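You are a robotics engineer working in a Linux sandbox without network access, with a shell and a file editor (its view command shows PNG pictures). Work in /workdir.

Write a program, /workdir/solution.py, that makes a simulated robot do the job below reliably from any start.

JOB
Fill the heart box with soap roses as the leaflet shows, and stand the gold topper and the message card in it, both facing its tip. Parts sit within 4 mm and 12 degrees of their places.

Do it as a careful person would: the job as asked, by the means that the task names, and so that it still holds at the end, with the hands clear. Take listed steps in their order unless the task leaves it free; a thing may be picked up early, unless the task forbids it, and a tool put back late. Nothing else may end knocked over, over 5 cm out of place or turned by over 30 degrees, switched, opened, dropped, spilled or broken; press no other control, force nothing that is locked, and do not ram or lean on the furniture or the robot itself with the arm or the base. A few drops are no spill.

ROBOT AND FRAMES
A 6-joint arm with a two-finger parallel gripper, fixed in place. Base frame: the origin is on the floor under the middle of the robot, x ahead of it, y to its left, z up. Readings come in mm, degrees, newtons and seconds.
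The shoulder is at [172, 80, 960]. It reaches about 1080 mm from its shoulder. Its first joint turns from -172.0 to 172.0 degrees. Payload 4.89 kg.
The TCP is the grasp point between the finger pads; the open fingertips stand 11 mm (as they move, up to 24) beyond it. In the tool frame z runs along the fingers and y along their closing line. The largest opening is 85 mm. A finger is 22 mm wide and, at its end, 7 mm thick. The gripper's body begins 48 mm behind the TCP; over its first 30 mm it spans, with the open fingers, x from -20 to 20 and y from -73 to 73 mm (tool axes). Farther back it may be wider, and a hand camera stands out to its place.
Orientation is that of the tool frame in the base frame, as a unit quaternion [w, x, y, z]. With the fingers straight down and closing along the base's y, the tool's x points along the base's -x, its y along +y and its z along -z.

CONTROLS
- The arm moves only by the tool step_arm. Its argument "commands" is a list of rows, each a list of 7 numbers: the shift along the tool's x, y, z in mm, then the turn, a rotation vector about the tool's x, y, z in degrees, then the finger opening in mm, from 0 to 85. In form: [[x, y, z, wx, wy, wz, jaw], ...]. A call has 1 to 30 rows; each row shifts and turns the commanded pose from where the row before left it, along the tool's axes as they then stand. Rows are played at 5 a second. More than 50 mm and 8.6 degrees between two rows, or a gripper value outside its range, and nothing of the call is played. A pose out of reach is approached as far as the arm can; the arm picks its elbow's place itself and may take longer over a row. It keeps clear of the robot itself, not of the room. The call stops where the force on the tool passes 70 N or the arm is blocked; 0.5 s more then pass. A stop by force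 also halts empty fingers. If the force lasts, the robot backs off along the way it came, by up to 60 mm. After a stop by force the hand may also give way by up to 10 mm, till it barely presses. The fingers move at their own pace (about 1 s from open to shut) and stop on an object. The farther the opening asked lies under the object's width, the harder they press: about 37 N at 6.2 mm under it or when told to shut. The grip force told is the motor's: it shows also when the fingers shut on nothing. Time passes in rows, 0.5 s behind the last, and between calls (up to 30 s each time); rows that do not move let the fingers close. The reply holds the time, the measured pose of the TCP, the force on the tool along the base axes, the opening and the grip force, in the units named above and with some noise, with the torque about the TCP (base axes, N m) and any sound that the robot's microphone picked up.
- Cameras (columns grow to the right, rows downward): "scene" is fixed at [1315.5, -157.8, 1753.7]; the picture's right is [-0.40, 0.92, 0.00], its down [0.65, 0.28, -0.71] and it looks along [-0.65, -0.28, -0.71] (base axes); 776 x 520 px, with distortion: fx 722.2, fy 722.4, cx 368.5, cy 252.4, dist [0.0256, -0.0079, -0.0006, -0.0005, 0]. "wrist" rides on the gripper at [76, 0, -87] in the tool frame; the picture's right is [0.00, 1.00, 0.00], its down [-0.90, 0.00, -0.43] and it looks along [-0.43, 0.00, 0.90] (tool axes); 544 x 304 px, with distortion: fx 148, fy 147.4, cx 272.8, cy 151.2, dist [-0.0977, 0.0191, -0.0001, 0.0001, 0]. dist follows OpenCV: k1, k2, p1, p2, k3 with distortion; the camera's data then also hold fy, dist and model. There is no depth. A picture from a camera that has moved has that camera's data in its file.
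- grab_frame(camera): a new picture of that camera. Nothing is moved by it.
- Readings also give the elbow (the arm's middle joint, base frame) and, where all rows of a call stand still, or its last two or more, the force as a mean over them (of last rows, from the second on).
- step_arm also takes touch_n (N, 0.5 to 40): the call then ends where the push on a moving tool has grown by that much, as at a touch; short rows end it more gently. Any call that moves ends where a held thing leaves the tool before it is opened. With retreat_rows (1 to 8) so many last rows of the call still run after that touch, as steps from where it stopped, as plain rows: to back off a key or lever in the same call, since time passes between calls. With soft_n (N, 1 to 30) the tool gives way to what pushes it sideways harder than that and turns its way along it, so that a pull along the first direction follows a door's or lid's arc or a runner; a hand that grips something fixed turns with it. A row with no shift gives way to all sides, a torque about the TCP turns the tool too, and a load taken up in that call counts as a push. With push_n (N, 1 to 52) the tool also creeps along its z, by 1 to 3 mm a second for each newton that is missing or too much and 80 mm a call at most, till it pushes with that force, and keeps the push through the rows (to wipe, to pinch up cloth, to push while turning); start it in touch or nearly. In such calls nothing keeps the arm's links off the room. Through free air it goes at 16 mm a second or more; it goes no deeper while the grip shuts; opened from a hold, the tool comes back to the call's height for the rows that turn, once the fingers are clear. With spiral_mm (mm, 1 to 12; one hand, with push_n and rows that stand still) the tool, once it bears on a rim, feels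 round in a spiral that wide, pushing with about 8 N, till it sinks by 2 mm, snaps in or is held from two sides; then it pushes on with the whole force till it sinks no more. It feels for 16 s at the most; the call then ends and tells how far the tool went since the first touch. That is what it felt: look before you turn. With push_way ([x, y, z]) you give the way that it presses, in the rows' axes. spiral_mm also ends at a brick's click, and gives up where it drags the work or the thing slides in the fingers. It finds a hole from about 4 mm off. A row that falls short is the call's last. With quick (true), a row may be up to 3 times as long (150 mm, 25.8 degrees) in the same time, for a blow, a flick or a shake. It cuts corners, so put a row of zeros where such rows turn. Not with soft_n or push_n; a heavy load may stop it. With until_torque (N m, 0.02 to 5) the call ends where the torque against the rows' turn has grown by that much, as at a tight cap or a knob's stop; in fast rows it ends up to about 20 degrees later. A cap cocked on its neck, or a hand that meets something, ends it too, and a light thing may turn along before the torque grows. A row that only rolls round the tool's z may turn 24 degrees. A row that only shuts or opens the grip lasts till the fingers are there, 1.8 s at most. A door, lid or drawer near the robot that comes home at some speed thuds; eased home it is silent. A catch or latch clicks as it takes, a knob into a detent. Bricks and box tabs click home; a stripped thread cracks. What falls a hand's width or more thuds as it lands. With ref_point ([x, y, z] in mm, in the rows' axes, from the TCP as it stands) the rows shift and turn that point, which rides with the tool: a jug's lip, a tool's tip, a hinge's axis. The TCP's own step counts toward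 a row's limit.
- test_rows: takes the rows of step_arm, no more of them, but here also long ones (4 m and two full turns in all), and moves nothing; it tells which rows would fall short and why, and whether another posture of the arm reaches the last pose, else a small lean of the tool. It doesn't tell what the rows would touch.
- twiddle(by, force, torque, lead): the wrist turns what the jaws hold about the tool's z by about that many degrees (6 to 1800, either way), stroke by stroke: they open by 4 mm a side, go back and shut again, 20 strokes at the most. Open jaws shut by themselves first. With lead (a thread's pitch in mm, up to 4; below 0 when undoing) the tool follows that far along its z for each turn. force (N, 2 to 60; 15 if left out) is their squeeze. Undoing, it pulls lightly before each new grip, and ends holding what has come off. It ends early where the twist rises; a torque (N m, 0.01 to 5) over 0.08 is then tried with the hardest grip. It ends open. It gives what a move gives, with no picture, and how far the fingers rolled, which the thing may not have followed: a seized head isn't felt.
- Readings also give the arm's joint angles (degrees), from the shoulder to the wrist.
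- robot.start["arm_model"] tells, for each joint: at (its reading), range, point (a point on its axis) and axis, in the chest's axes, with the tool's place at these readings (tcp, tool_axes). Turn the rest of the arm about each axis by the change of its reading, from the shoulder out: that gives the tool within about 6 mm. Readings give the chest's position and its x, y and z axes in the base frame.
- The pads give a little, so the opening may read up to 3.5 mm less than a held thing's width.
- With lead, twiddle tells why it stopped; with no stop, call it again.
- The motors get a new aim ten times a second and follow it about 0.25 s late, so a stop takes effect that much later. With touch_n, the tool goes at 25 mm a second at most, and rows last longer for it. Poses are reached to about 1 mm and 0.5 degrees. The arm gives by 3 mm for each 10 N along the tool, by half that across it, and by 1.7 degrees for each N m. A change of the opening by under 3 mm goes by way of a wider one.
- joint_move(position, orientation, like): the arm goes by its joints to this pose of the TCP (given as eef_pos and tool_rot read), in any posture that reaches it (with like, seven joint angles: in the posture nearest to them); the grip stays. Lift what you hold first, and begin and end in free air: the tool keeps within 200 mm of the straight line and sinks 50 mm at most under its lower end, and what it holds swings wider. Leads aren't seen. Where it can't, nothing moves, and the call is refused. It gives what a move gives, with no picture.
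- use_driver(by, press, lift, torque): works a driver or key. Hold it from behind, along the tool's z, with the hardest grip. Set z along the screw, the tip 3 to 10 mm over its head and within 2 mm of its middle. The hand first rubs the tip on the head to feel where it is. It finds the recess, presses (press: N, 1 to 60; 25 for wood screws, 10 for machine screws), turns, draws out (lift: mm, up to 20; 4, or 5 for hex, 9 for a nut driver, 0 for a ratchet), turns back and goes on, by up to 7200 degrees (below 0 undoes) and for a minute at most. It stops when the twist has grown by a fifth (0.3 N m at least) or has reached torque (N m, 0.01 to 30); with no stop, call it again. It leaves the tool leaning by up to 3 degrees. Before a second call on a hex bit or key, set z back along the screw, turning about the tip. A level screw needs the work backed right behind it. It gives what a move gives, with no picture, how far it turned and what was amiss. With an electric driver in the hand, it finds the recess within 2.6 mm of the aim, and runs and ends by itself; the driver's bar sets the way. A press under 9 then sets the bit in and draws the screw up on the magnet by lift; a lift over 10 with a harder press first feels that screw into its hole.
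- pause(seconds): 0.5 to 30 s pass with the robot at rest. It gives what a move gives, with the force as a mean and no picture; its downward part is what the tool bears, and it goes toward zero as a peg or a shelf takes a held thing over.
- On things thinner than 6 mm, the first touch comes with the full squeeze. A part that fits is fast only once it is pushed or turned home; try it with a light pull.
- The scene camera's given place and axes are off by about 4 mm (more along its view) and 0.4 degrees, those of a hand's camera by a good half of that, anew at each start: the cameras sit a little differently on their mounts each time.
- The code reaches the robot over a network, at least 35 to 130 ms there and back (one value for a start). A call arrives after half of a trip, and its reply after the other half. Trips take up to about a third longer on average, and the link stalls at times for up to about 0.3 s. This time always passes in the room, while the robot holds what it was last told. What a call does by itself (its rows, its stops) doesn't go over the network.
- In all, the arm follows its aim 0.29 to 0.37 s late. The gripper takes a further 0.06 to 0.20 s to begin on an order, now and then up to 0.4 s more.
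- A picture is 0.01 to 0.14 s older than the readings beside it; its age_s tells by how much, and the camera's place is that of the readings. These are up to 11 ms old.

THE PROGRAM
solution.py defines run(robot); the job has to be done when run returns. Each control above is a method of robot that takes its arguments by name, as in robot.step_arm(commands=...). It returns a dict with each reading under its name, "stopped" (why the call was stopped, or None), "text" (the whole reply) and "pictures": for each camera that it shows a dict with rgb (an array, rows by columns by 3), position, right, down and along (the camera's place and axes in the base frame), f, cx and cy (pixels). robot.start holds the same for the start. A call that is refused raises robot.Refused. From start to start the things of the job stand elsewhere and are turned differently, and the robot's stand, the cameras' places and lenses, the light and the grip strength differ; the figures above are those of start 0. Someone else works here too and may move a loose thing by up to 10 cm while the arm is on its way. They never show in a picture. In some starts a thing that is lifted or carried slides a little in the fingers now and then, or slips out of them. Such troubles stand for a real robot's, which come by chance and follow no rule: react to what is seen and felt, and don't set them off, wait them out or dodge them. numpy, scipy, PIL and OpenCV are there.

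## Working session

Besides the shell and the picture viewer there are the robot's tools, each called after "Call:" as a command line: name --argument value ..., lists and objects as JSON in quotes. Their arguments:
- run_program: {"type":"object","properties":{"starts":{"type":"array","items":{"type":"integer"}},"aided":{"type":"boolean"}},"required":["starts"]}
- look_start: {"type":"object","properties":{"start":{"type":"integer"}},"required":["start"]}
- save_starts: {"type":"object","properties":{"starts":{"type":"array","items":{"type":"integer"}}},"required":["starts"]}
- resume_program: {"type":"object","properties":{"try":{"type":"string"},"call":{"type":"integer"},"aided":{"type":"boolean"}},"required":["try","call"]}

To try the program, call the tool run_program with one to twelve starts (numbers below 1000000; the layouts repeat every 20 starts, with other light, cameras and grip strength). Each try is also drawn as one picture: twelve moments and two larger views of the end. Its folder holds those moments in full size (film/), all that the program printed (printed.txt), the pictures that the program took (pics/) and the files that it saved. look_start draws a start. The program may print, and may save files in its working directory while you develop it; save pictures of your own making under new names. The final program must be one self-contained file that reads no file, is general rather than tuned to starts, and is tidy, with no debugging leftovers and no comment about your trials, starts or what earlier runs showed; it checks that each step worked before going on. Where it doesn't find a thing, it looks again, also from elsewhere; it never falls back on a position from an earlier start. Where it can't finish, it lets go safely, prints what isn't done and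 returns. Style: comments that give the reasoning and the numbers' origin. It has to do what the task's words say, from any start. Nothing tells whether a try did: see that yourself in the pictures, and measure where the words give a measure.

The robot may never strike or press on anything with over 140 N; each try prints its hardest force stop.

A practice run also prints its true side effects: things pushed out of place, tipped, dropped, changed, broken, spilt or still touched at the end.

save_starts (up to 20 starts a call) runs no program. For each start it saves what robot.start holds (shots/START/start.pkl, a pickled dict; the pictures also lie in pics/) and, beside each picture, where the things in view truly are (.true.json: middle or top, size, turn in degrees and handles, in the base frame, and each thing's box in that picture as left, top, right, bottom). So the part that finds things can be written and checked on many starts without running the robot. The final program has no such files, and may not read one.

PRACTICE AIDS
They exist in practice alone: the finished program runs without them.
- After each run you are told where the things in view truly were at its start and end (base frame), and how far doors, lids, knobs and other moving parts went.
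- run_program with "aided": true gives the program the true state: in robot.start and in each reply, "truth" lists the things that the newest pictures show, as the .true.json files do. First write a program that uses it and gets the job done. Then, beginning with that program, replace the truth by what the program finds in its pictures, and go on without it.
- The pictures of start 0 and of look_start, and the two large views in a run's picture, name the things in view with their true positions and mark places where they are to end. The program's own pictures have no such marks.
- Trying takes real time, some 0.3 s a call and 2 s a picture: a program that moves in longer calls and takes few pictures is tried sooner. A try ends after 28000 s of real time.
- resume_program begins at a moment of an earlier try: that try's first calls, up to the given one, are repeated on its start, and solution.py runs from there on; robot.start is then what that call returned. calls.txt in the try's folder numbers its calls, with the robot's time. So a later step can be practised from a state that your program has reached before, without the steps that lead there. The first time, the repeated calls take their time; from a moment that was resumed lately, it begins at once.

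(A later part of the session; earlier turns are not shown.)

```bash
cd /workdir && cat verify.py; python3 verify.py 029; python3 verify2.py 029
```

```text
import sys,glob,cv2,numpy as np
from geo import pic
import final_ref as S
def one(d):
    F=sorted(glob.glob(d+'/pics/*wrist.png'),key=lambda f:int(f.split('/')[-1].split('_')[0])); P=[pic(f) for f in F[:8]]
    k=2 if abs(P[2]['position'][2]-P[1]['position'][2])<70 and P[2]['position'][2]>1100 else 1
    box=S.find_empty_box(S.View(P[k])); m,box,mis=S.calibrate(P[k:k+5],box)
    bal=S.FOAM_RGB/np.median(S.Plan(S.View(P[k],m),box,60,2).rgb.reshape(-1,3),0)
    V=[S.View(pic(f),m,bal) for f in F[-10:]]; z=box.origin[2]
    over=[v for v in V if v.eye[2]>z+320][-1]
    _,b=S.match_box(over,box.origin,60)
    roses=S.find_roses(over,b.origin+27*S.UP,140)
    marks={h:r.top for h in S.HOLES for r in roses if r.colour==S.PARTS[h] and S.apart(r.top,b.at(h))<15}
    b=S.fit_frame(b,list(marks),list(marks.values()))
    worst=max(S.apart(b.at(h),p) for h,p in marks.items())
    front=min(V[::-1],key=lambda v:round(np.linalg.norm(v.eye-b.at((0,-83+150),206))/15))
    top=min(V[::-1],key=lambda v:round(np.linalg.norm(v.eye-b.at(S.TOPPER_HOLE,230))/15))
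    s=2.0
    def face(v0,u0,u1):
        u,h=np.meshgrid(np.arange(u1,u0,-1/s),np.arange(110,20,-1/s))
        im=front.colours(b.at(np.stack([u,0*u+v0],-1))+h[...,None]*S.UP)
        return np.clip(im*1.3,0,255).astype(np.uint8).copy(), lambda uu,hh:(int((u1-uu)*s),int((110-hh)*s))
    a,px=face(S.SLOT[1],-35,35)
    for sg in(-1,1):
        cv2.line(a,px(sg*21,94),px(sg*15,94),(0,255,255),1); cv2.line(a,px(sg*21,94),px(sg*21,88),(0,255,255),1); cv2.line(a,px(sg*21,45),px(sg*21,39),(0,255,255),1)
    c,px=face(S.TOPPER_HOLE[1],S.TOPPER_HOLE[0]-30,S.TOPPER_HOLE[0]+30); u=S.TOPPER_HOLE[0]
    for sg in(-1,1): cv2.line(c,px(u+sg*21,77),px(u+sg*15,77),(0,255,255),1); cv2.line(c,px(u+sg*21,77),px(u+sg*21,71),(0,255,255),1)
    p=S.Plan(over,S.Frame(b.origin+20*S.UP,b.yaw),135,1.5); o=np.clip(p.rgb*1.6,0,255).astype(np.uint8)[:180,::-1].copy()
    h=S.find_topper(top,b.at(S.TOPPER_HOLE,70))
    print(d[5:],'roses',len(marks),'+white',bool(S.pale_grain(over,b.at((0,0),27))),'worst %.1f'%worst,'box',b.origin[:2].round(),round(b.yaw,1),'topper',h and ((b.local(h.origin)-S.TOPPER_HOLE).round(1).tolist(),float(round(S.wrap(2*(h.yaw-b.yaw))/2))))
    im=np.hstack([o,a,c]); cv2.putText(im,d.split('start')[-1],(2,14),0,.5,(255,255,0),1)
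    return im[:,:,::-1]
D=[d for a in sys.argv[1:] for d in sorted(glob.glob(f'runs/{a}_start*'),key=lambda d:int(d.split('start')[-1]))]
I=[one(d) for d in D]; I+=[I[0]*0]*(-len(I)%3)
cv2.imwrite('v/verify.png',np.vstack([np.hstack(I[k:k+3]) for k in range(0,len(I),3)]))
029_start78 roses 15 +white True worst 2.4 box [ 508. -482.] 0.2 topper ([-2.0, 0.5], 0.0)
029_start79 roses 15 +white True worst 1.9 box [ 506. -476.] -0.2 topper ([-2.0, -0.0], 0.0)
029_start80 roses 15 +white True worst 1.6 box [ 508. -479.] -1.2 topper ([-1.0, -1.5], 0.0)
029_start81 roses 15 +white True worst 1.5 box [ 510. -480.] -0.3 topper ([-3.5, -2.0], 0.0)
029_start82 roses 15 +white True worst 1.9 box [ 508. -478.] 0.3 topper ([-1.0, 1.0], 0.0)
029_start83 roses 15 +white True worst 1.9 box [ 503. -479.] 0.7 topper ([-0.5, -1.0], 0.0)
029_start84 roses 15 +white True worst 1.8 box [ 508. -481.] 0.3 topper ([-0.5, -0.5], 0.0)
029_start85 roses 15 +white True worst 1.4 box [ 505. -481.] -0.1 topper ([-1.5, -0.0], 0.0)
029_start86 roses 15 +white True worst 1.2 box [ 506. -484.] -0.1 topper ([-2.5, -1.0], 0.0)
029_start87 roses 15 +white True worst 1.4 box [ 509. -485.] 0.2 topper ([-3.0, 0.5], 0.0)
029_start88 roses 15 +white True worst 1.9 box [ 506. -484.] 0.3 topper ([-0.5, -1.5], 0.0)
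029_start89 roses 15 +white True worst 1.9 box [ 506. -482.] -0.4 topper ([0.0, -0.5], 0.0)
78 writing: off plane 5.3  height 79.4 (front 74.7, above 61.4)
79 writing: off plane 0.4  height 78.7 (front 78.3, above 77.3)
80 writing: off plane 1.7  height 78.9 (front 77.5, above 73.4)
81 writing: off plane 0.6  height 78.6 (front 78.1, above 76.6)
82 writing: off plane -3.7  height 77.8 (front 80.8, above 88.8)
83 writing: off plane 1.6  height 79.7 (front 78.3, above 74.5)
84 writing: off plane 3.0  height 77.6 (front 75.0, above 68.3)
85 writing: off plane 1.4  height 78.1 (front 76.8, above 73.4)
86 writing: off plane 3.8  height 78.9 (front 75.5, above 66.0)
87 writing: off plane 1.8  height 78.8 (front 77.2, above 72.8)
88 writing: off plane 3.4  height 78.5 (front 75.4, above 67.2)
89 writing: off plane 0.4  height 78.5 (front 78.1, above 77.1)
```

```bash
cd /workdir && sed -n 900,1590p solution.py | head -c 29000
```

```text
        return True

    def in_box(self, place):
        return cv2.pointPolygonTest(OUTLINE, tuple(self.box.local(place).tolist()), False) > 0

    def top_at(self, hole):
        """The top of the part that belongs in a hole, once it is seated."""
        return self.box.at(hole, SEATED_TOP[PARTS[hole]])

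    def follow_box(self, view):
        """Updates the box, which is light and slides, from the holes that show. Returns them."""
        found = find_holes(view, self.box, [hole for hole in HOLES if hole not in self.filled], 7)
        if found:
            self.box = fit_frame(self.box, list(found), list(found.values()), stiffness=0.3)
        return found

    def box_has_moved(self, view):
        """Whether the green fits the heart clearly better elsewhere. The holes alone can't
        tell, as their pattern repeats."""
        anywhere, _ = match_box(view, self.box.origin, 110, self.box.yaw + np.arange(-40, 41, 10))
        here, _ = match_box(view, self.box.origin, 6, [self.box.yaw])
        return anywhere > here + 0.04

    def find_box_again(self):
        """Finds the box from above, roughly by its outline and then by its holes and roses.
        Returns the picture."""
        for yaw_change in (0, 40):
            view = self.overview(yaw_change)
            score, box = match_box(view, self.box.origin, 130)
            roses = find_roses(view, box.origin + HEAD_HEIGHT * UP, 140)
            marks = {hole: rose.top for hole in HOLES for rose in roses
                     if rose.colour == PARTS[hole] and apart(rose.top, box.at(hole)) < 15}
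            marks.update(find_holes(view, box, HOLES, 12))
            if score > 0.2 and len(marks) >= 8:  # full of roses, the box still scores 0.4
                self.box = fit_frame(box, list(marks), list(marks.values()))
                return view
        raise Trouble("the heart box was lost from sight")

    def take_stock(self, view):
        """Adds the roses outside the box to the stock. The white one barely shows from afar; it
        is taken to be in the grainiest cell that the others leave free, until seen from close."""
        def is_new(top):
            return not self.in_box(top) and all(apart(top, rose.top) > 25 for rose in self.stock)

        level = self.box.origin + ROSE_TOP * UP
        self.stock += [rose for rose in find_roses(view, level, 430) if is_new(rose.top)]
        self.racks = max(find_racks(self.stock), self.racks, key=len)
        free = [top for rack in self.racks for top in rack.at(RACK_CELLS)
                if is_new(top) and pale_grain(view, top) > 0]
        if free and "white" in self.missing():
            self.stock.append(Rose("white", max(free, key=partial(pale_grain, view))))

    def stock_has_moved(self, view):
        seen = find_roses(view, self.box.origin + ROSE_TOP * UP, 430)
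        kept = [any(apart(rose.top, other.top) < 10 and rose.colour == other.colour
                    for other in seen) for rose in self.stock]
        return sum(kept) < 0.6 * len(kept)

    def sight_block(self, block):
        """Goes over a small grey block. Returns it as the card's holder, or else the topper
        that stands in it, with None for the other."""
        view = self.look_down_on(np.r_[block[:2], self.foam], 230)
        holder = find_holder(view, np.r_[block[:2], self.foam + HOLDER_TOP])
        if holder:
            return holder, None
        return None, find_topper(view, np.r_[block[:2], self.foam + TOPPER_TOP - 7])

    def missing(self):
        """The parts still to be placed that weren't found."""
        found = Counter([rose.colour for rose in self.stock]
                        + ["card"] * bool(self.holder) + ["topper"] * bool(self.topper))
        return Counter(part for hole, part in PARTS.items() if hole not in self.filled) - found

    def survey(self):
        """Finds the parts still to be placed, looking again from other angles for missing ones."""
        self.stock, self.holder, self.topper = [], None, None
        for yaw_change in (0, 30, -20):
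            view = self.overview(yaw_change)
            self.take_stock(view)
            for block in find_grey_blocks(view, self.box.origin + (HOLDER_TOP + 4) * UP, 430):
                if {"card", "topper"} & set(self.missing()):
                    holder, topper = self.sight_block(block)
                    self.holder, self.topper = self.holder or holder, self.topper or topper
            if not self.missing():
                return

    # ------------------------------------------------------------------------ keeping clear

    def obstacles(self):
        """What stands up from the board, as upright cylinders: (middle of the top, radius)."""
        things = [(rose.top, HEAD_RADIUS) for rose in self.stock]
        things += [(self.top_at(hole), CARD_WIDTH / 2) for hole in self.filled]
        if self.holder:
            things += [(self.holder.at((u, 0), CARD_TOP - HOLDER_TOP), 14) for u in (-12, 0, 12)]
        if self.topper:
            things += [(self.topper.at((u, 0), 7), 11) for u in (-12, 0, 12)]
        return things

    def edges(self):
        """The rim of the box and the edges of the racks, as rows of such cylinders."""
        things = [(top, 5) for top in self.box.at(along_edges(OUTLINE, 7), RIM_TOP)]
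        inset = along_edges(rectangle(RACK_SIZE - 20, RACK_SIZE - 20), 10)
        return things + [(top, 10) for rack in self.racks for top in rack.at(inset, -HEAD_HEIGHT)]

    def clearance(self, place, turn, things):
        """The gap between the hand in a pose and some cylinders, up to 10 mm."""
        points = place + turn.apply(self.hand_points)
        points, gap = points[np.argsort(points[:, 2])], 10.0
        for top, radius in things:
            low = points[:np.searchsorted(points[:, 2], top[2] + gap)]
            gap = np.maximum(apart(low.T, top) - radius, low[:, 2] - top[2]).min(initial=gap)
        return gap

    def carry_height(self, goal, hang):
        """The TCP's height at which a part that hangs so far under it clears the way to goal."""
        way = np.linspace(self.arm.place, goal, 30)
        tops = [top[2] for top, radius in self.obstacles()
                if np.linalg.norm(way[:, :2] - top[:2], axis=1).min() < radius + 45]
        return max([self.foam + HOVER] + [top + 18 for top in tops]) + hang

    def nearest_yaw(self, yaws, place):
        return min(yaws, key=lambda yaw: abs(wrap(yaw - bearing(place))))

    def camera_side(self, *sides):
        """Of some headings in the box's frame, the one that points most toward the robot."""
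        return self.nearest_yaw(self.box.yaw + np.array(sides), self.box.origin) - self.box.yaw

    # ------------------------------------------------------------------------ gripping

    def grip(self, place, turn, jaw, widths, descent):
        """Comes down on a part from `descent` above, feeling its way, and closes on it."""
        arm = self.arm
        arm.go(place + descent * UP, turn, rest=1)
        arm.settle(np.zeros(3), place + descent * UP, 1.0)
        if not arm.lower(descent, force=6, step=5):
            arm.settle(np.zeros(3), place, 0.8)
        elif arm.place[2] < place[2] + 7:  # the fingertips are on what the part lies on
            arm.rise(arm.aim[2] + 3, step=3)
        else:
            raise Trouble("the fingers met something on the way down")
        arm.go(jaw=jaw, rest=2)
        if not widths[0] < arm.width < widths[1]:
            raise Trouble(f"the fingers closed to {arm.width:.1f} mm, which doesn't fit the part")

    def take(self, pivot, foot, mark, depth):
        """Draws out the part just gripped. Its points are given in the base frame."""
        arm = self.arm
        points = arm.in_tool(np.array([pivot, foot, mark]))
        points[:, 1] -= points[0, 1]  # the pads have centred it
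        held = Held(*points, arm.width, arm.point(points[1]), arm.aim_turn, depth)
        arm.draw_out(depth + 2)
        self.held = held

    def check_grip(self):
        if self.arm.width < self.arm.jaw + 0.6:  # the thinnest part, the card, reads 1 mm
            raise Slipped("it slipped out of the fingers")

    def carry(self, foot, turn):
        """Brings the held part's foot to a point, over whatever stands on the way."""
        place = foot - turn.apply(self.held.foot)
        self.arm.travel(place, turn, self.carry_height(place, place[2] - foot[2]), rest=2)
        self.check_grip()

    def measure_held(self, view, line):
        """Finds the held part's mark against the foam, and so how the part hangs. Returns
        whether it showed."""
        arm, held = self.arm, self.held
        root = held.mark - (held.foot - held.pivot)
        pixel = find_end(view, arm.point(root), arm.point(held.mark), line)
        if pixel is None:
            return False
        eye, behind = arm.in_tool(np.array([view.eye, view.on_level(pixel, self.foam)[0]]))
        held.swing_to(eye, unit(behind - eye))
        return True

    def upright(self, turn):
        """The hand's turn, tipped so that a part that has swung is upright."""
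        tilt = turn_between(turn.apply(self.held.axis), -UP).as_rotvec()
        angle = np.degrees(np.linalg.norm(tilt))
        return turn if angle < 2 else Rotation.from_rotvec(tilt * min(1, MOST_TILT / angle)) * turn

    def offer(self, point, mouth, turn, tolerance):
        """Aims a point of the held part at a mouth and lowers it by up to 7 mm past it, gently
        enough not to shift it in the fingers (13 N do). Returns how deep it went."""
        arm = self.arm

        def height():
            return arm.point(point)[2] - mouth[2]

        if height() > 12:  # it hovers: across first, then down between the roses
            arm.go(mouth + height() * UP - turn.apply(point) + arm.aim - arm.place, turn)
            arm.lower(height() - 5, force=5, step=5)
        arm.settle(point, mouth + 2.5 * UP, tolerance)
        if height() < 8:  # else something is in its way
            arm.lower(height() + 7, force=4, step=1.5)
        self.check_grip()
        return -height()

    def enter(self, aim, tolerance, probes, enough):
        """Gets the held part's mark into a mouth, by more than `enough` mm. aim() takes a look,
        measures the part and returns the mouth and the hand's turn. After a miss it looks again,
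        then also tries the probes, which are offsets in the box's frame. Returns whether it
        went in."""
        for attempt, probe in enumerate([(0, 0)] * 2 + probes):
            if attempt < 2 or attempt % 4 == 0:
                mouth, turn = aim()
            sunk = self.offer(self.held.mark, Frame(mouth, self.box.yaw).at(probe), turn, tolerance)
            if sunk > enough:
                return True
            if -14 < sunk < -0.5:  # it met the foam early, so it has slid down in the fingers
                self.held.lengthen(-sunk)
            self.arm.rise(self.arm.aim[2] + 3 + max(sunk, 0), step=5)
        return False

    def push_home(self, floor):
        """Lowers a part that has entered until its foot is on this level, yielding where it
        binds. Returns by how much it falls short."""
        arm = self.arm
        for force, step in ((6, 2.5), (10, 1.5), (10, 1.5)):
            arm.lower(arm.point(self.held.foot)[2] - floor + 2, force, step)
            short = arm.point(self.held.foot)[2] - floor
            if short < 2:
                break
            arm.give_way()
        self.check_grip()
        return short

    def release(self, jaw):
        self.arm.go(jaw=jaw, rest=1)
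        self.held = None
        self.arm.rise(self.arm.aim[2] + FINGER_REACH + 12, step=12)

    def press_home(self, hole):
        """Presses a loose part down with the shut fingertips. Returns whether they feel its
        top where it belongs."""
        arm, top = self.arm, self.top_at(hole)
        turn = hand(self.box.yaw + self.camera_side(0, 180))
        arm.travel(top + (FINGER_REACH + 30) * UP, turn, self.travel_height(), jaw=0)
        arm.lower(34, force=9, step=1.5)
        proud = arm.place[2] - FINGER_REACH - top[2]
        arm.rise(arm.aim[2] + 15, step=8)
        return abs(proud) < 3

    def seat(self, hole, depth, jaw, ways):
        """Tries ways to get the held part's end into its hole, till it can be pushed home, and
        lets go. Each way starts from how the part was gripped, in case a measurement misled."""
        as_gripped = copy(self.held)
        for way in ways:
            short = self.push_home(self.foam - depth) if way() else np.inf
            if short < 9:  # a slide in the fingers explains this much; beyond it, it isn't in
                self.release(jaw)
                if abs(short) > 2.5 and not self.press_home(hole):
                    raise Trouble("it isn't seated")
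                self.filled.add(hole)
                return
            self.arm.draw_out(max(self.foam - self.arm.point(self.held.foot)[2], 0) + 10)
            self.held = copy(as_gripped)
        raise Trouble("it wouldn't go in")

    # ------------------------------------------------------------------------ roses

    def sight_rose(self, rose, turn):
        """Corrects a rose's place from above it. Returns whether it is still there."""
        # From this height the fingers clear the card too, should the board have been moved.
        place = np.r_[rose.top[:2], self.foam + CARD_TOP + FINGER_REACH + 6]
        self.arm.travel(place, turn, place[2], jaw=ROSE_OPEN, rest=1)
        view = self.look()
        if rose.colour == "white":  # it stands in a grid with its neighbours
            shifts = [seen.top - other.top for seen in find_roses(view, rose.top, 95)
                      for other in self.stock if apart(seen.top, other.top) < 10]
            if len(shifts) < 2:
                return False
            rose.top = rose.top + np.median(shifts, 0)
            return pale_grain(view, rose.top) > 0.042
        for seen in find_roses(view, rose.top, 12):
            if seen.colour == rose.colour:
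                rose.top = seen.top
                return True
        return False

    def rose_grip(self, rose, yaw):
        """The TCP's place: level with the head's top, shifted so that the leaning pads are
        centred on the head 11 mm lower, where it is widest."""
        return rose.top + 11 * np.tan(np.radians(ROSE_LEAN)) * heading(yaw)

    def pick_rose(self, colour, place_yaw):
        stock = [rose for rose in self.stock if rose.colour == colour]
        if not stock:
            raise Trouble(f"no {colour} rose was found")
        rose = min(stock, key=lambda rose: apart(rose.top, self.box.origin))
        self.stock.remove(rose)

        def merit(yaw):  # 8 mm of room is enough; beyond that, less turning is better
            room = self.clearance(self.rose_grip(rose, yaw), hand(yaw, ROSE_LEAN), self.obstacles())
            return min(room, 8) - 0.01 * abs(wrap(yaw - place_yaw))

        yaws = sorted(place_yaw + np.arange(-60, 61, 15), key=merit, reverse=True)
        yaw = next((yaw for yaw in yaws
                    if self.arm.reaches(self.rose_grip(rose, yaw), hand(yaw, ROSE_LEAN))), None)
        if yaw is None:
            raise Trouble(f"a {colour} rose is out of reach")
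        turn = hand(yaw, ROSE_LEAN)
        if not self.sight_rose(rose, turn):
            raise Trouble(f"the {colour} rose isn't where it was")
        self.grip(self.rose_grip(rose, yaw), turn, ROSE_GRIP, (32, 39), FINGER_REACH + 6)
        tip = rose.top - (HEAD_HEIGHT + STEM_LENGTH) * UP
        self.take(rose.top - 11 * UP, tip, tip, STEM_LENGTH)

    def aim_stem(self, hole, side, lean, line):
        """Hovers where the camera sees the stem's tip against bare foam, 20 mm short of the hole,
        and measures the hole and, given its line, the tip. side: the camera's heading in the
        box's frame."""
        for _ in range(3):
            turn = hand(self.box.yaw + side, lean)
            backdrop = self.box.at(hole) - 20 * heading(self.box.yaw + side)
            if hole == TOPPER_HOLE:  # there a rose stands in that place
                backdrop = self.box.at(np.add(hole, (0, -14)))
            sight = turn.apply(self.held.mark - CAMERA)
            self.carry(backdrop + sight * HOVER / sight[2], turn)
            view = self.look()
            found = {} if self.box_has_moved(view) else self.follow_box(view)
            if hole in found:
                # A rose can roll until its head hides the stem; the flat topper can't.
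                if line and not self.measure_held(view, line) and hole != TOPPER_HOLE:
                    raise Trouble("it has turned in the fingers")
                return (found[hole] + self.box.at(hole)) / 2, self.upright(turn)
            self.find_box_again()
        raise Trouble("its hole wasn't seen")

    def check_hang(self):
        if angle_between(self.held.axis, ROSE_AXIS) > MOST_TILT + 6:  # its hole allows 6 degrees
            raise Trouble("it hangs askew in the fingers")

    def plant_rose(self, hole):
        def aim():
            self.check_hang()
            mouth, turn = self.aim_stem(hole, side, ROSE_LEAN, STEM)
            self.check_hang()
            return mouth, turn

        # On a diagonal of the grid the fingers have room between the neighbouring heads.
        side = self.camera_side(45, 135, 225, 315)
        stray = self.find_stray(PARTS[hole]) if hole in self.begun else None
        if stray:
            self.pick_stray(*stray)
        else:
            if hole in self.begun:  # it may have dropped back into a rack
                self.survey()
            self.begun.add(hole)
            self.pick_rose(PARTS[hole], self.box.yaw + side)
        self.seat(hole, STEM_LENGTH, ROSE_RELEASE, [partial(self.enter, aim, 0.6, ROUND_PROBES, 4)])

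    # ------------------------------------------------------------------------ stray roses

    def ground(self, place):
        """The level of the foam, the rack or the board under a place."""
        on_rack = any(abs(rack.local(place)).max() < RACK_SIZE / 2 for rack in self.racks)
        return self.foam + (0 if self.in_box(place) else RACK_TOP if on_rack else BOARD_TOP)

    def seek_head(self, colour, around, offsets, height, reach, cell):
        """Seeks a stray head near a frame's origin, looking down from several points of that
        frame. Returns how well it fits, its middle and the views."""
        views = []
        for offset in offsets:
            with suppress(Trouble):
                view = self.look_down_on(around.at(offset), height)
                if view.pixels(around.origin)[1] > 20:  # at the end of its reach the hand leans
                    views.append(view)
        if len(views) < 2:
            raise Trouble("the places to look from are out of reach")
        standing = [rose.top for rose in self.stock] + [self.top_at(hole) for hole in self.filled]
        scale = views[0].lens[0, 0] / height
        marks = [stray_marks(view, colour, standing, self.racks, scale) for view in views]
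        plan = Plan(views[0], around, reach, cell)
        # It lies near the box or a rack, not on the leaflet, and not where something stands.
        cells = np.moveaxis(plan.points, -1, 0)
        allowed = np.any([apart(cells, near.origin) < 160 for near in [self.box, *self.racks]], 0)
        for top, radius in self.obstacles():
            allowed &= apart(cells, top) > radius + 4
        fit, head = find_head(views, marks, plan, allowed)
        return fit, head, views

    def find_stray(self, colour):
        """Seeks a rose that is neither in the stock nor in its hole, first all over the board,
        then from close by. Returns the middle of its head and its stem's direction, or None."""
        self.arm.go(jaw=85)
        around = Frame(self.box.origin, self.box.yaw + self.camera_side(90, -90))
        fit, head, _ = self.seek_head(colour, around, [(0, -160), (0, 0), (0, 160)], 340, 420, 3)
        if fit > 0.2:  # no view from the far side, where the leaflet stands
            around = Frame(np.r_[head[:2], self.foam], around.yaw)
            fit, head, views = self.seek_head(
                colour, around, [(55, 70), (10, 0), (55, -70), (105, 0)], 230, 60, 1)
        if fit < 0.3:  # a head gives 0.7 in plain view, and half that behind the card
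            return None
        axis = find_stem(views, head, 0.0 if self.in_box(head) else -0.3)
        # Seen along its axis, a head shows its rim, which is 6 mm from its middle.
        head = head + 6 * axis[2] ** 2 * axis
        return np.r_[head[:2], max(head[2], self.ground(head) + HEAD_HEIGHT / 2)], axis

    def stray_grips(self, head, axis):
        """Poses in which to grip a rose that lies about, best first, with their merits. The best
        leave the hand 2 mm of room and hold the rose most nearly as if it stood."""
        things = [(top, radius) for top, radius in self.obstacles() + self.edges()
                  if apart(top, head) < 200]
        things += [(head + out * axis + 2 * UP, 3) for out in (22, 29, 36)]
        grips = []
        for side, lean in itertools.product(range(-160, 161, 10), (ROSE_LEAN, -5, -18, -30, -43)):
            if lean > -20 or abs(side) >= 100:  # a low wrist keeps to the robot's side
                turn = hand(bearing(head) + side, lean)
                # The pads close on the widest part, 2 mm high to keep their tips off the ground.
                place = head - 2.5 * axis + 2 * UP - turn.apply([0, 0, 11])
                askew = angle_between(turn.inv().apply(axis), ROSE_AXIS)
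                room = min(self.clearance(place, turn, things), 2)
                grips.append((30 * room - askew - 0.01 * abs(side), place, turn))
        return sorted(grips, key=lambda grip: -grip[0])

    def pick_stray(self, head, axis):
        self.arm.go(jaw=ROSE_OPEN)
        for _, place, turn in self.stray_grips(head, axis)[:40]:
            if any(apart(head, other) < 8 and (turn.inv() * tried).magnitude() < 0.35
                   for other, tried in self.failed_grips):
                continue
            self.failed_grips.append((head, turn))
            try:
                self.arm.travel(place + 70 * UP, turn, self.travel_height())
            except Trouble:  # out of reach in this pose
                continue
            self.grip(place, turn, ROSE_GRIP, (30, 42), 40)
            tip = head + (HEAD_HEIGHT / 2 + STEM_LENGTH) * axis
            self.take(head - 2.5 * axis, tip, tip, STEM_LENGTH)
            self.failed_grips = []
            return
        raise Trouble("it lies out of reach")

    def lay_down(self):
        """Lays the held rose where it has most room, turned so that it is best gripped again."""
        things = self.obstacles() + self.edges()
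        spots = [*self.box.at(HOLES)]
        spots += [spot for rack in self.racks for spot in rack.at(RACK_CELLS / 2, -HEAD_HEIGHT)]
        spot = max(spots, key=lambda spot: min(apart(spot, top) - radius for top, radius in things))
        head = spot + 15 * UP
        # A lying rose rests on its head and on its stem's tip, which points 23 degrees down.
        stem_yaws = np.arange(0, 360, 30)
        merits = [self.stray_grips(head, unit(heading(yaw) - np.tan(np.radians(23)) * UP))[0][0]
                  for yaw in stem_yaws]

        def merit(turn):  # let go with its stem pointing up, it would come to stand on its head
            axis = turn.apply(self.held.axis)
            room = self.clearance(head - turn.apply([0, 0, 11]), turn, things)
            return (np.interp(yaw_of(axis), stem_yaws, merits, period=360) + 30 * min(room, 2)
                    - 2 * abs(angle_between(axis, -UP) - 67))

        turns = [hand(bearing(spot) + side) for side in range(-150, 151, 15)]
        turns += [hand(bearing(spot) + side, 30) for side in range(-120, 121, 15)]
        turn = max(turns, key=merit)
        hang = HEAD_HEIGHT + STEM_LENGTH
        place = spot + (hang + 15) * UP
        self.arm.travel(place, turn, self.carry_height(place, hang))
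        self.arm.lower(hang + 15 - FINGER_REACH, force=3, step=3)
        self.release(ROSE_OPEN)

    # ------------------------------------------------------------------------ card and topper

    def message_shows_toward(self, top, side):
        """Looks at a standing card from one side. top: the frame of its top edge."""
        self.arm.go(jaw=85)
        view = self.look_from(top.origin + 150 * heading(side) + 112 * UP, side, 20)
        return shows_message(view, top)

    def feel_foam(self, place, turn):
        """Touches bare foam with the card's corner. The corner sinks only 5 mm into the slot,
        which would pass for a miss if the card had slid down in the fingers unnoticed."""
        early = -self.offer(self.held.mark, place, turn, 1.5)
        if 1 < early < 14:
            self.held.lengthen(early)
        self.arm.rise(self.arm.aim[2] + 3, step=5)

    def aim_card(self, side, trust):
        """Measures the slot from straight above, then the card's near corner against the foam
        just beside the slot. Returns where that corner is to go, and the tipped hand's turn."""
        for _ in range(3):
            turn, guess = hand(self.box.yaw + side), Frame(self.box.at(SLOT), self.box.yaw)
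            self.carry(guess.origin + HOVER * UP - turn.apply(CAMERA * (1, 0, 0)), turn)
            view = self.look()
            slot = None if self.box_has_moved(view) else find_slot(view, guess)
            if slot:
                self.box = Frame(self.box.origin + slot.origin - guess.origin, self.box.yaw)
                along = heading(slot.yaw + side)
                self.carry(slot.at((0, 5), HOVER) - 8 * along, turn)
                self.measure_held(self.look(), EDGE)
                # Seen edge on, the card is under a pixel wide and its far end can fade from the
                # picture. That looks like a swing away from the camera, so only part is trusted.
                axis = self.held.axis
                self.held.swing(axis, axis * (trust if axis[0] < 0 else 1, 1, 1))
                turn = self.upright(turn) * Rotation.from_euler("y", -CARD_TIP, degrees=True)
                mouth = slot.origin + (SLOT_LENGTH / 2 - CARD_MARGIN) * along
                self.feel_foam(mouth + 5 * heading(slot.yaw + 90), turn)
                return mouth, turn
            self.find_box_again()
        raise Trouble("its slot wasn't seen")

    def enter_card(self, side, trust):
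        """Gets one corner of the tipped card into the slot, where its lower edge comes to rest
        on the slot's far end. It is stepped along until the other corner drops in too, and then
        stood upright. Returns whether both corners went in."""
        if not self.enter(partial(self.aim_card, side, trust), 0.35, SLOT_PROBES, 3):
            return False
        arm, held, yaw = self.arm, self.held, self.box.yaw + side
        for _ in range(16):
            before = arm.place[2]
            # The slot is 2 mm longer than the card, so a step of 1.5 mm can't pass the place.
            arm.go(arm.aim + 1.5 * heading(yaw))
            arm.lower(4, force=4, step=1.5)
            if before - arm.place[2] > 1.5:  # riding on its edge, it sinks by 0.3 mm a step
                # It now passes through the slot's middle, which tells exactly how it hangs.
                held.swing(held.axis, arm.in_tool(self.box.at(SLOT)) - held.pivot)
                turn = self.upright(hand(yaw))
                foot = arm.aim + arm.aim_turn.apply(held.foot)
                arm.go(foot - turn.apply(held.foot), turn, step=3)
                return True
        return False

    def stand_card(self, hole):
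        if self.holder:
            self.holder, _ = self.sight_block(self.holder.origin)
        if not self.holder:
            raise Trouble("it wasn't found")
        top = Frame(np.r_[self.holder.origin[:2], self.foam + CARD_TOP], self.holder.yaw)
        near = self.nearest_yaw(top.yaw + np.array([90, -90]), top.origin)
        facing = near if self.message_shows_toward(top, near) else near + 180
        swing = self.box.yaw + 90 - facing  # this turns the message toward the box's tip

        def strain(yaw):  # how far the camera is turned from the robot, here or at the box
            return max(abs(wrap(yaw - bearing(top.origin))),
                       abs(wrap(yaw + swing - bearing(self.box.origin))))

        yaw = min(top.yaw, top.yaw + 180, key=strain)
        self.arm.travel(top.origin + 45 * UP, hand(yaw), self.travel_height(), jaw=FLAT_OPEN)
        self.grip(top.origin, hand(yaw), 0, (0.7, 4), FINGER_REACH + 6)
        self.holder = None
        foot = top.origin - CARD_HEIGHT * UP
        self.take(top.origin - 11 * UP, foot, foot + CARD_WIDTH / 2 * heading(yaw), 16)
        side = yaw + swing - self.box.yaw
        ways = [partial(self.enter_card, side, trust) for trust in (0.5, 0.0, 1.0)]
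        self.seat(hole, CARD_DEPTH, FLAT_OPEN, ways)

    def stand
```

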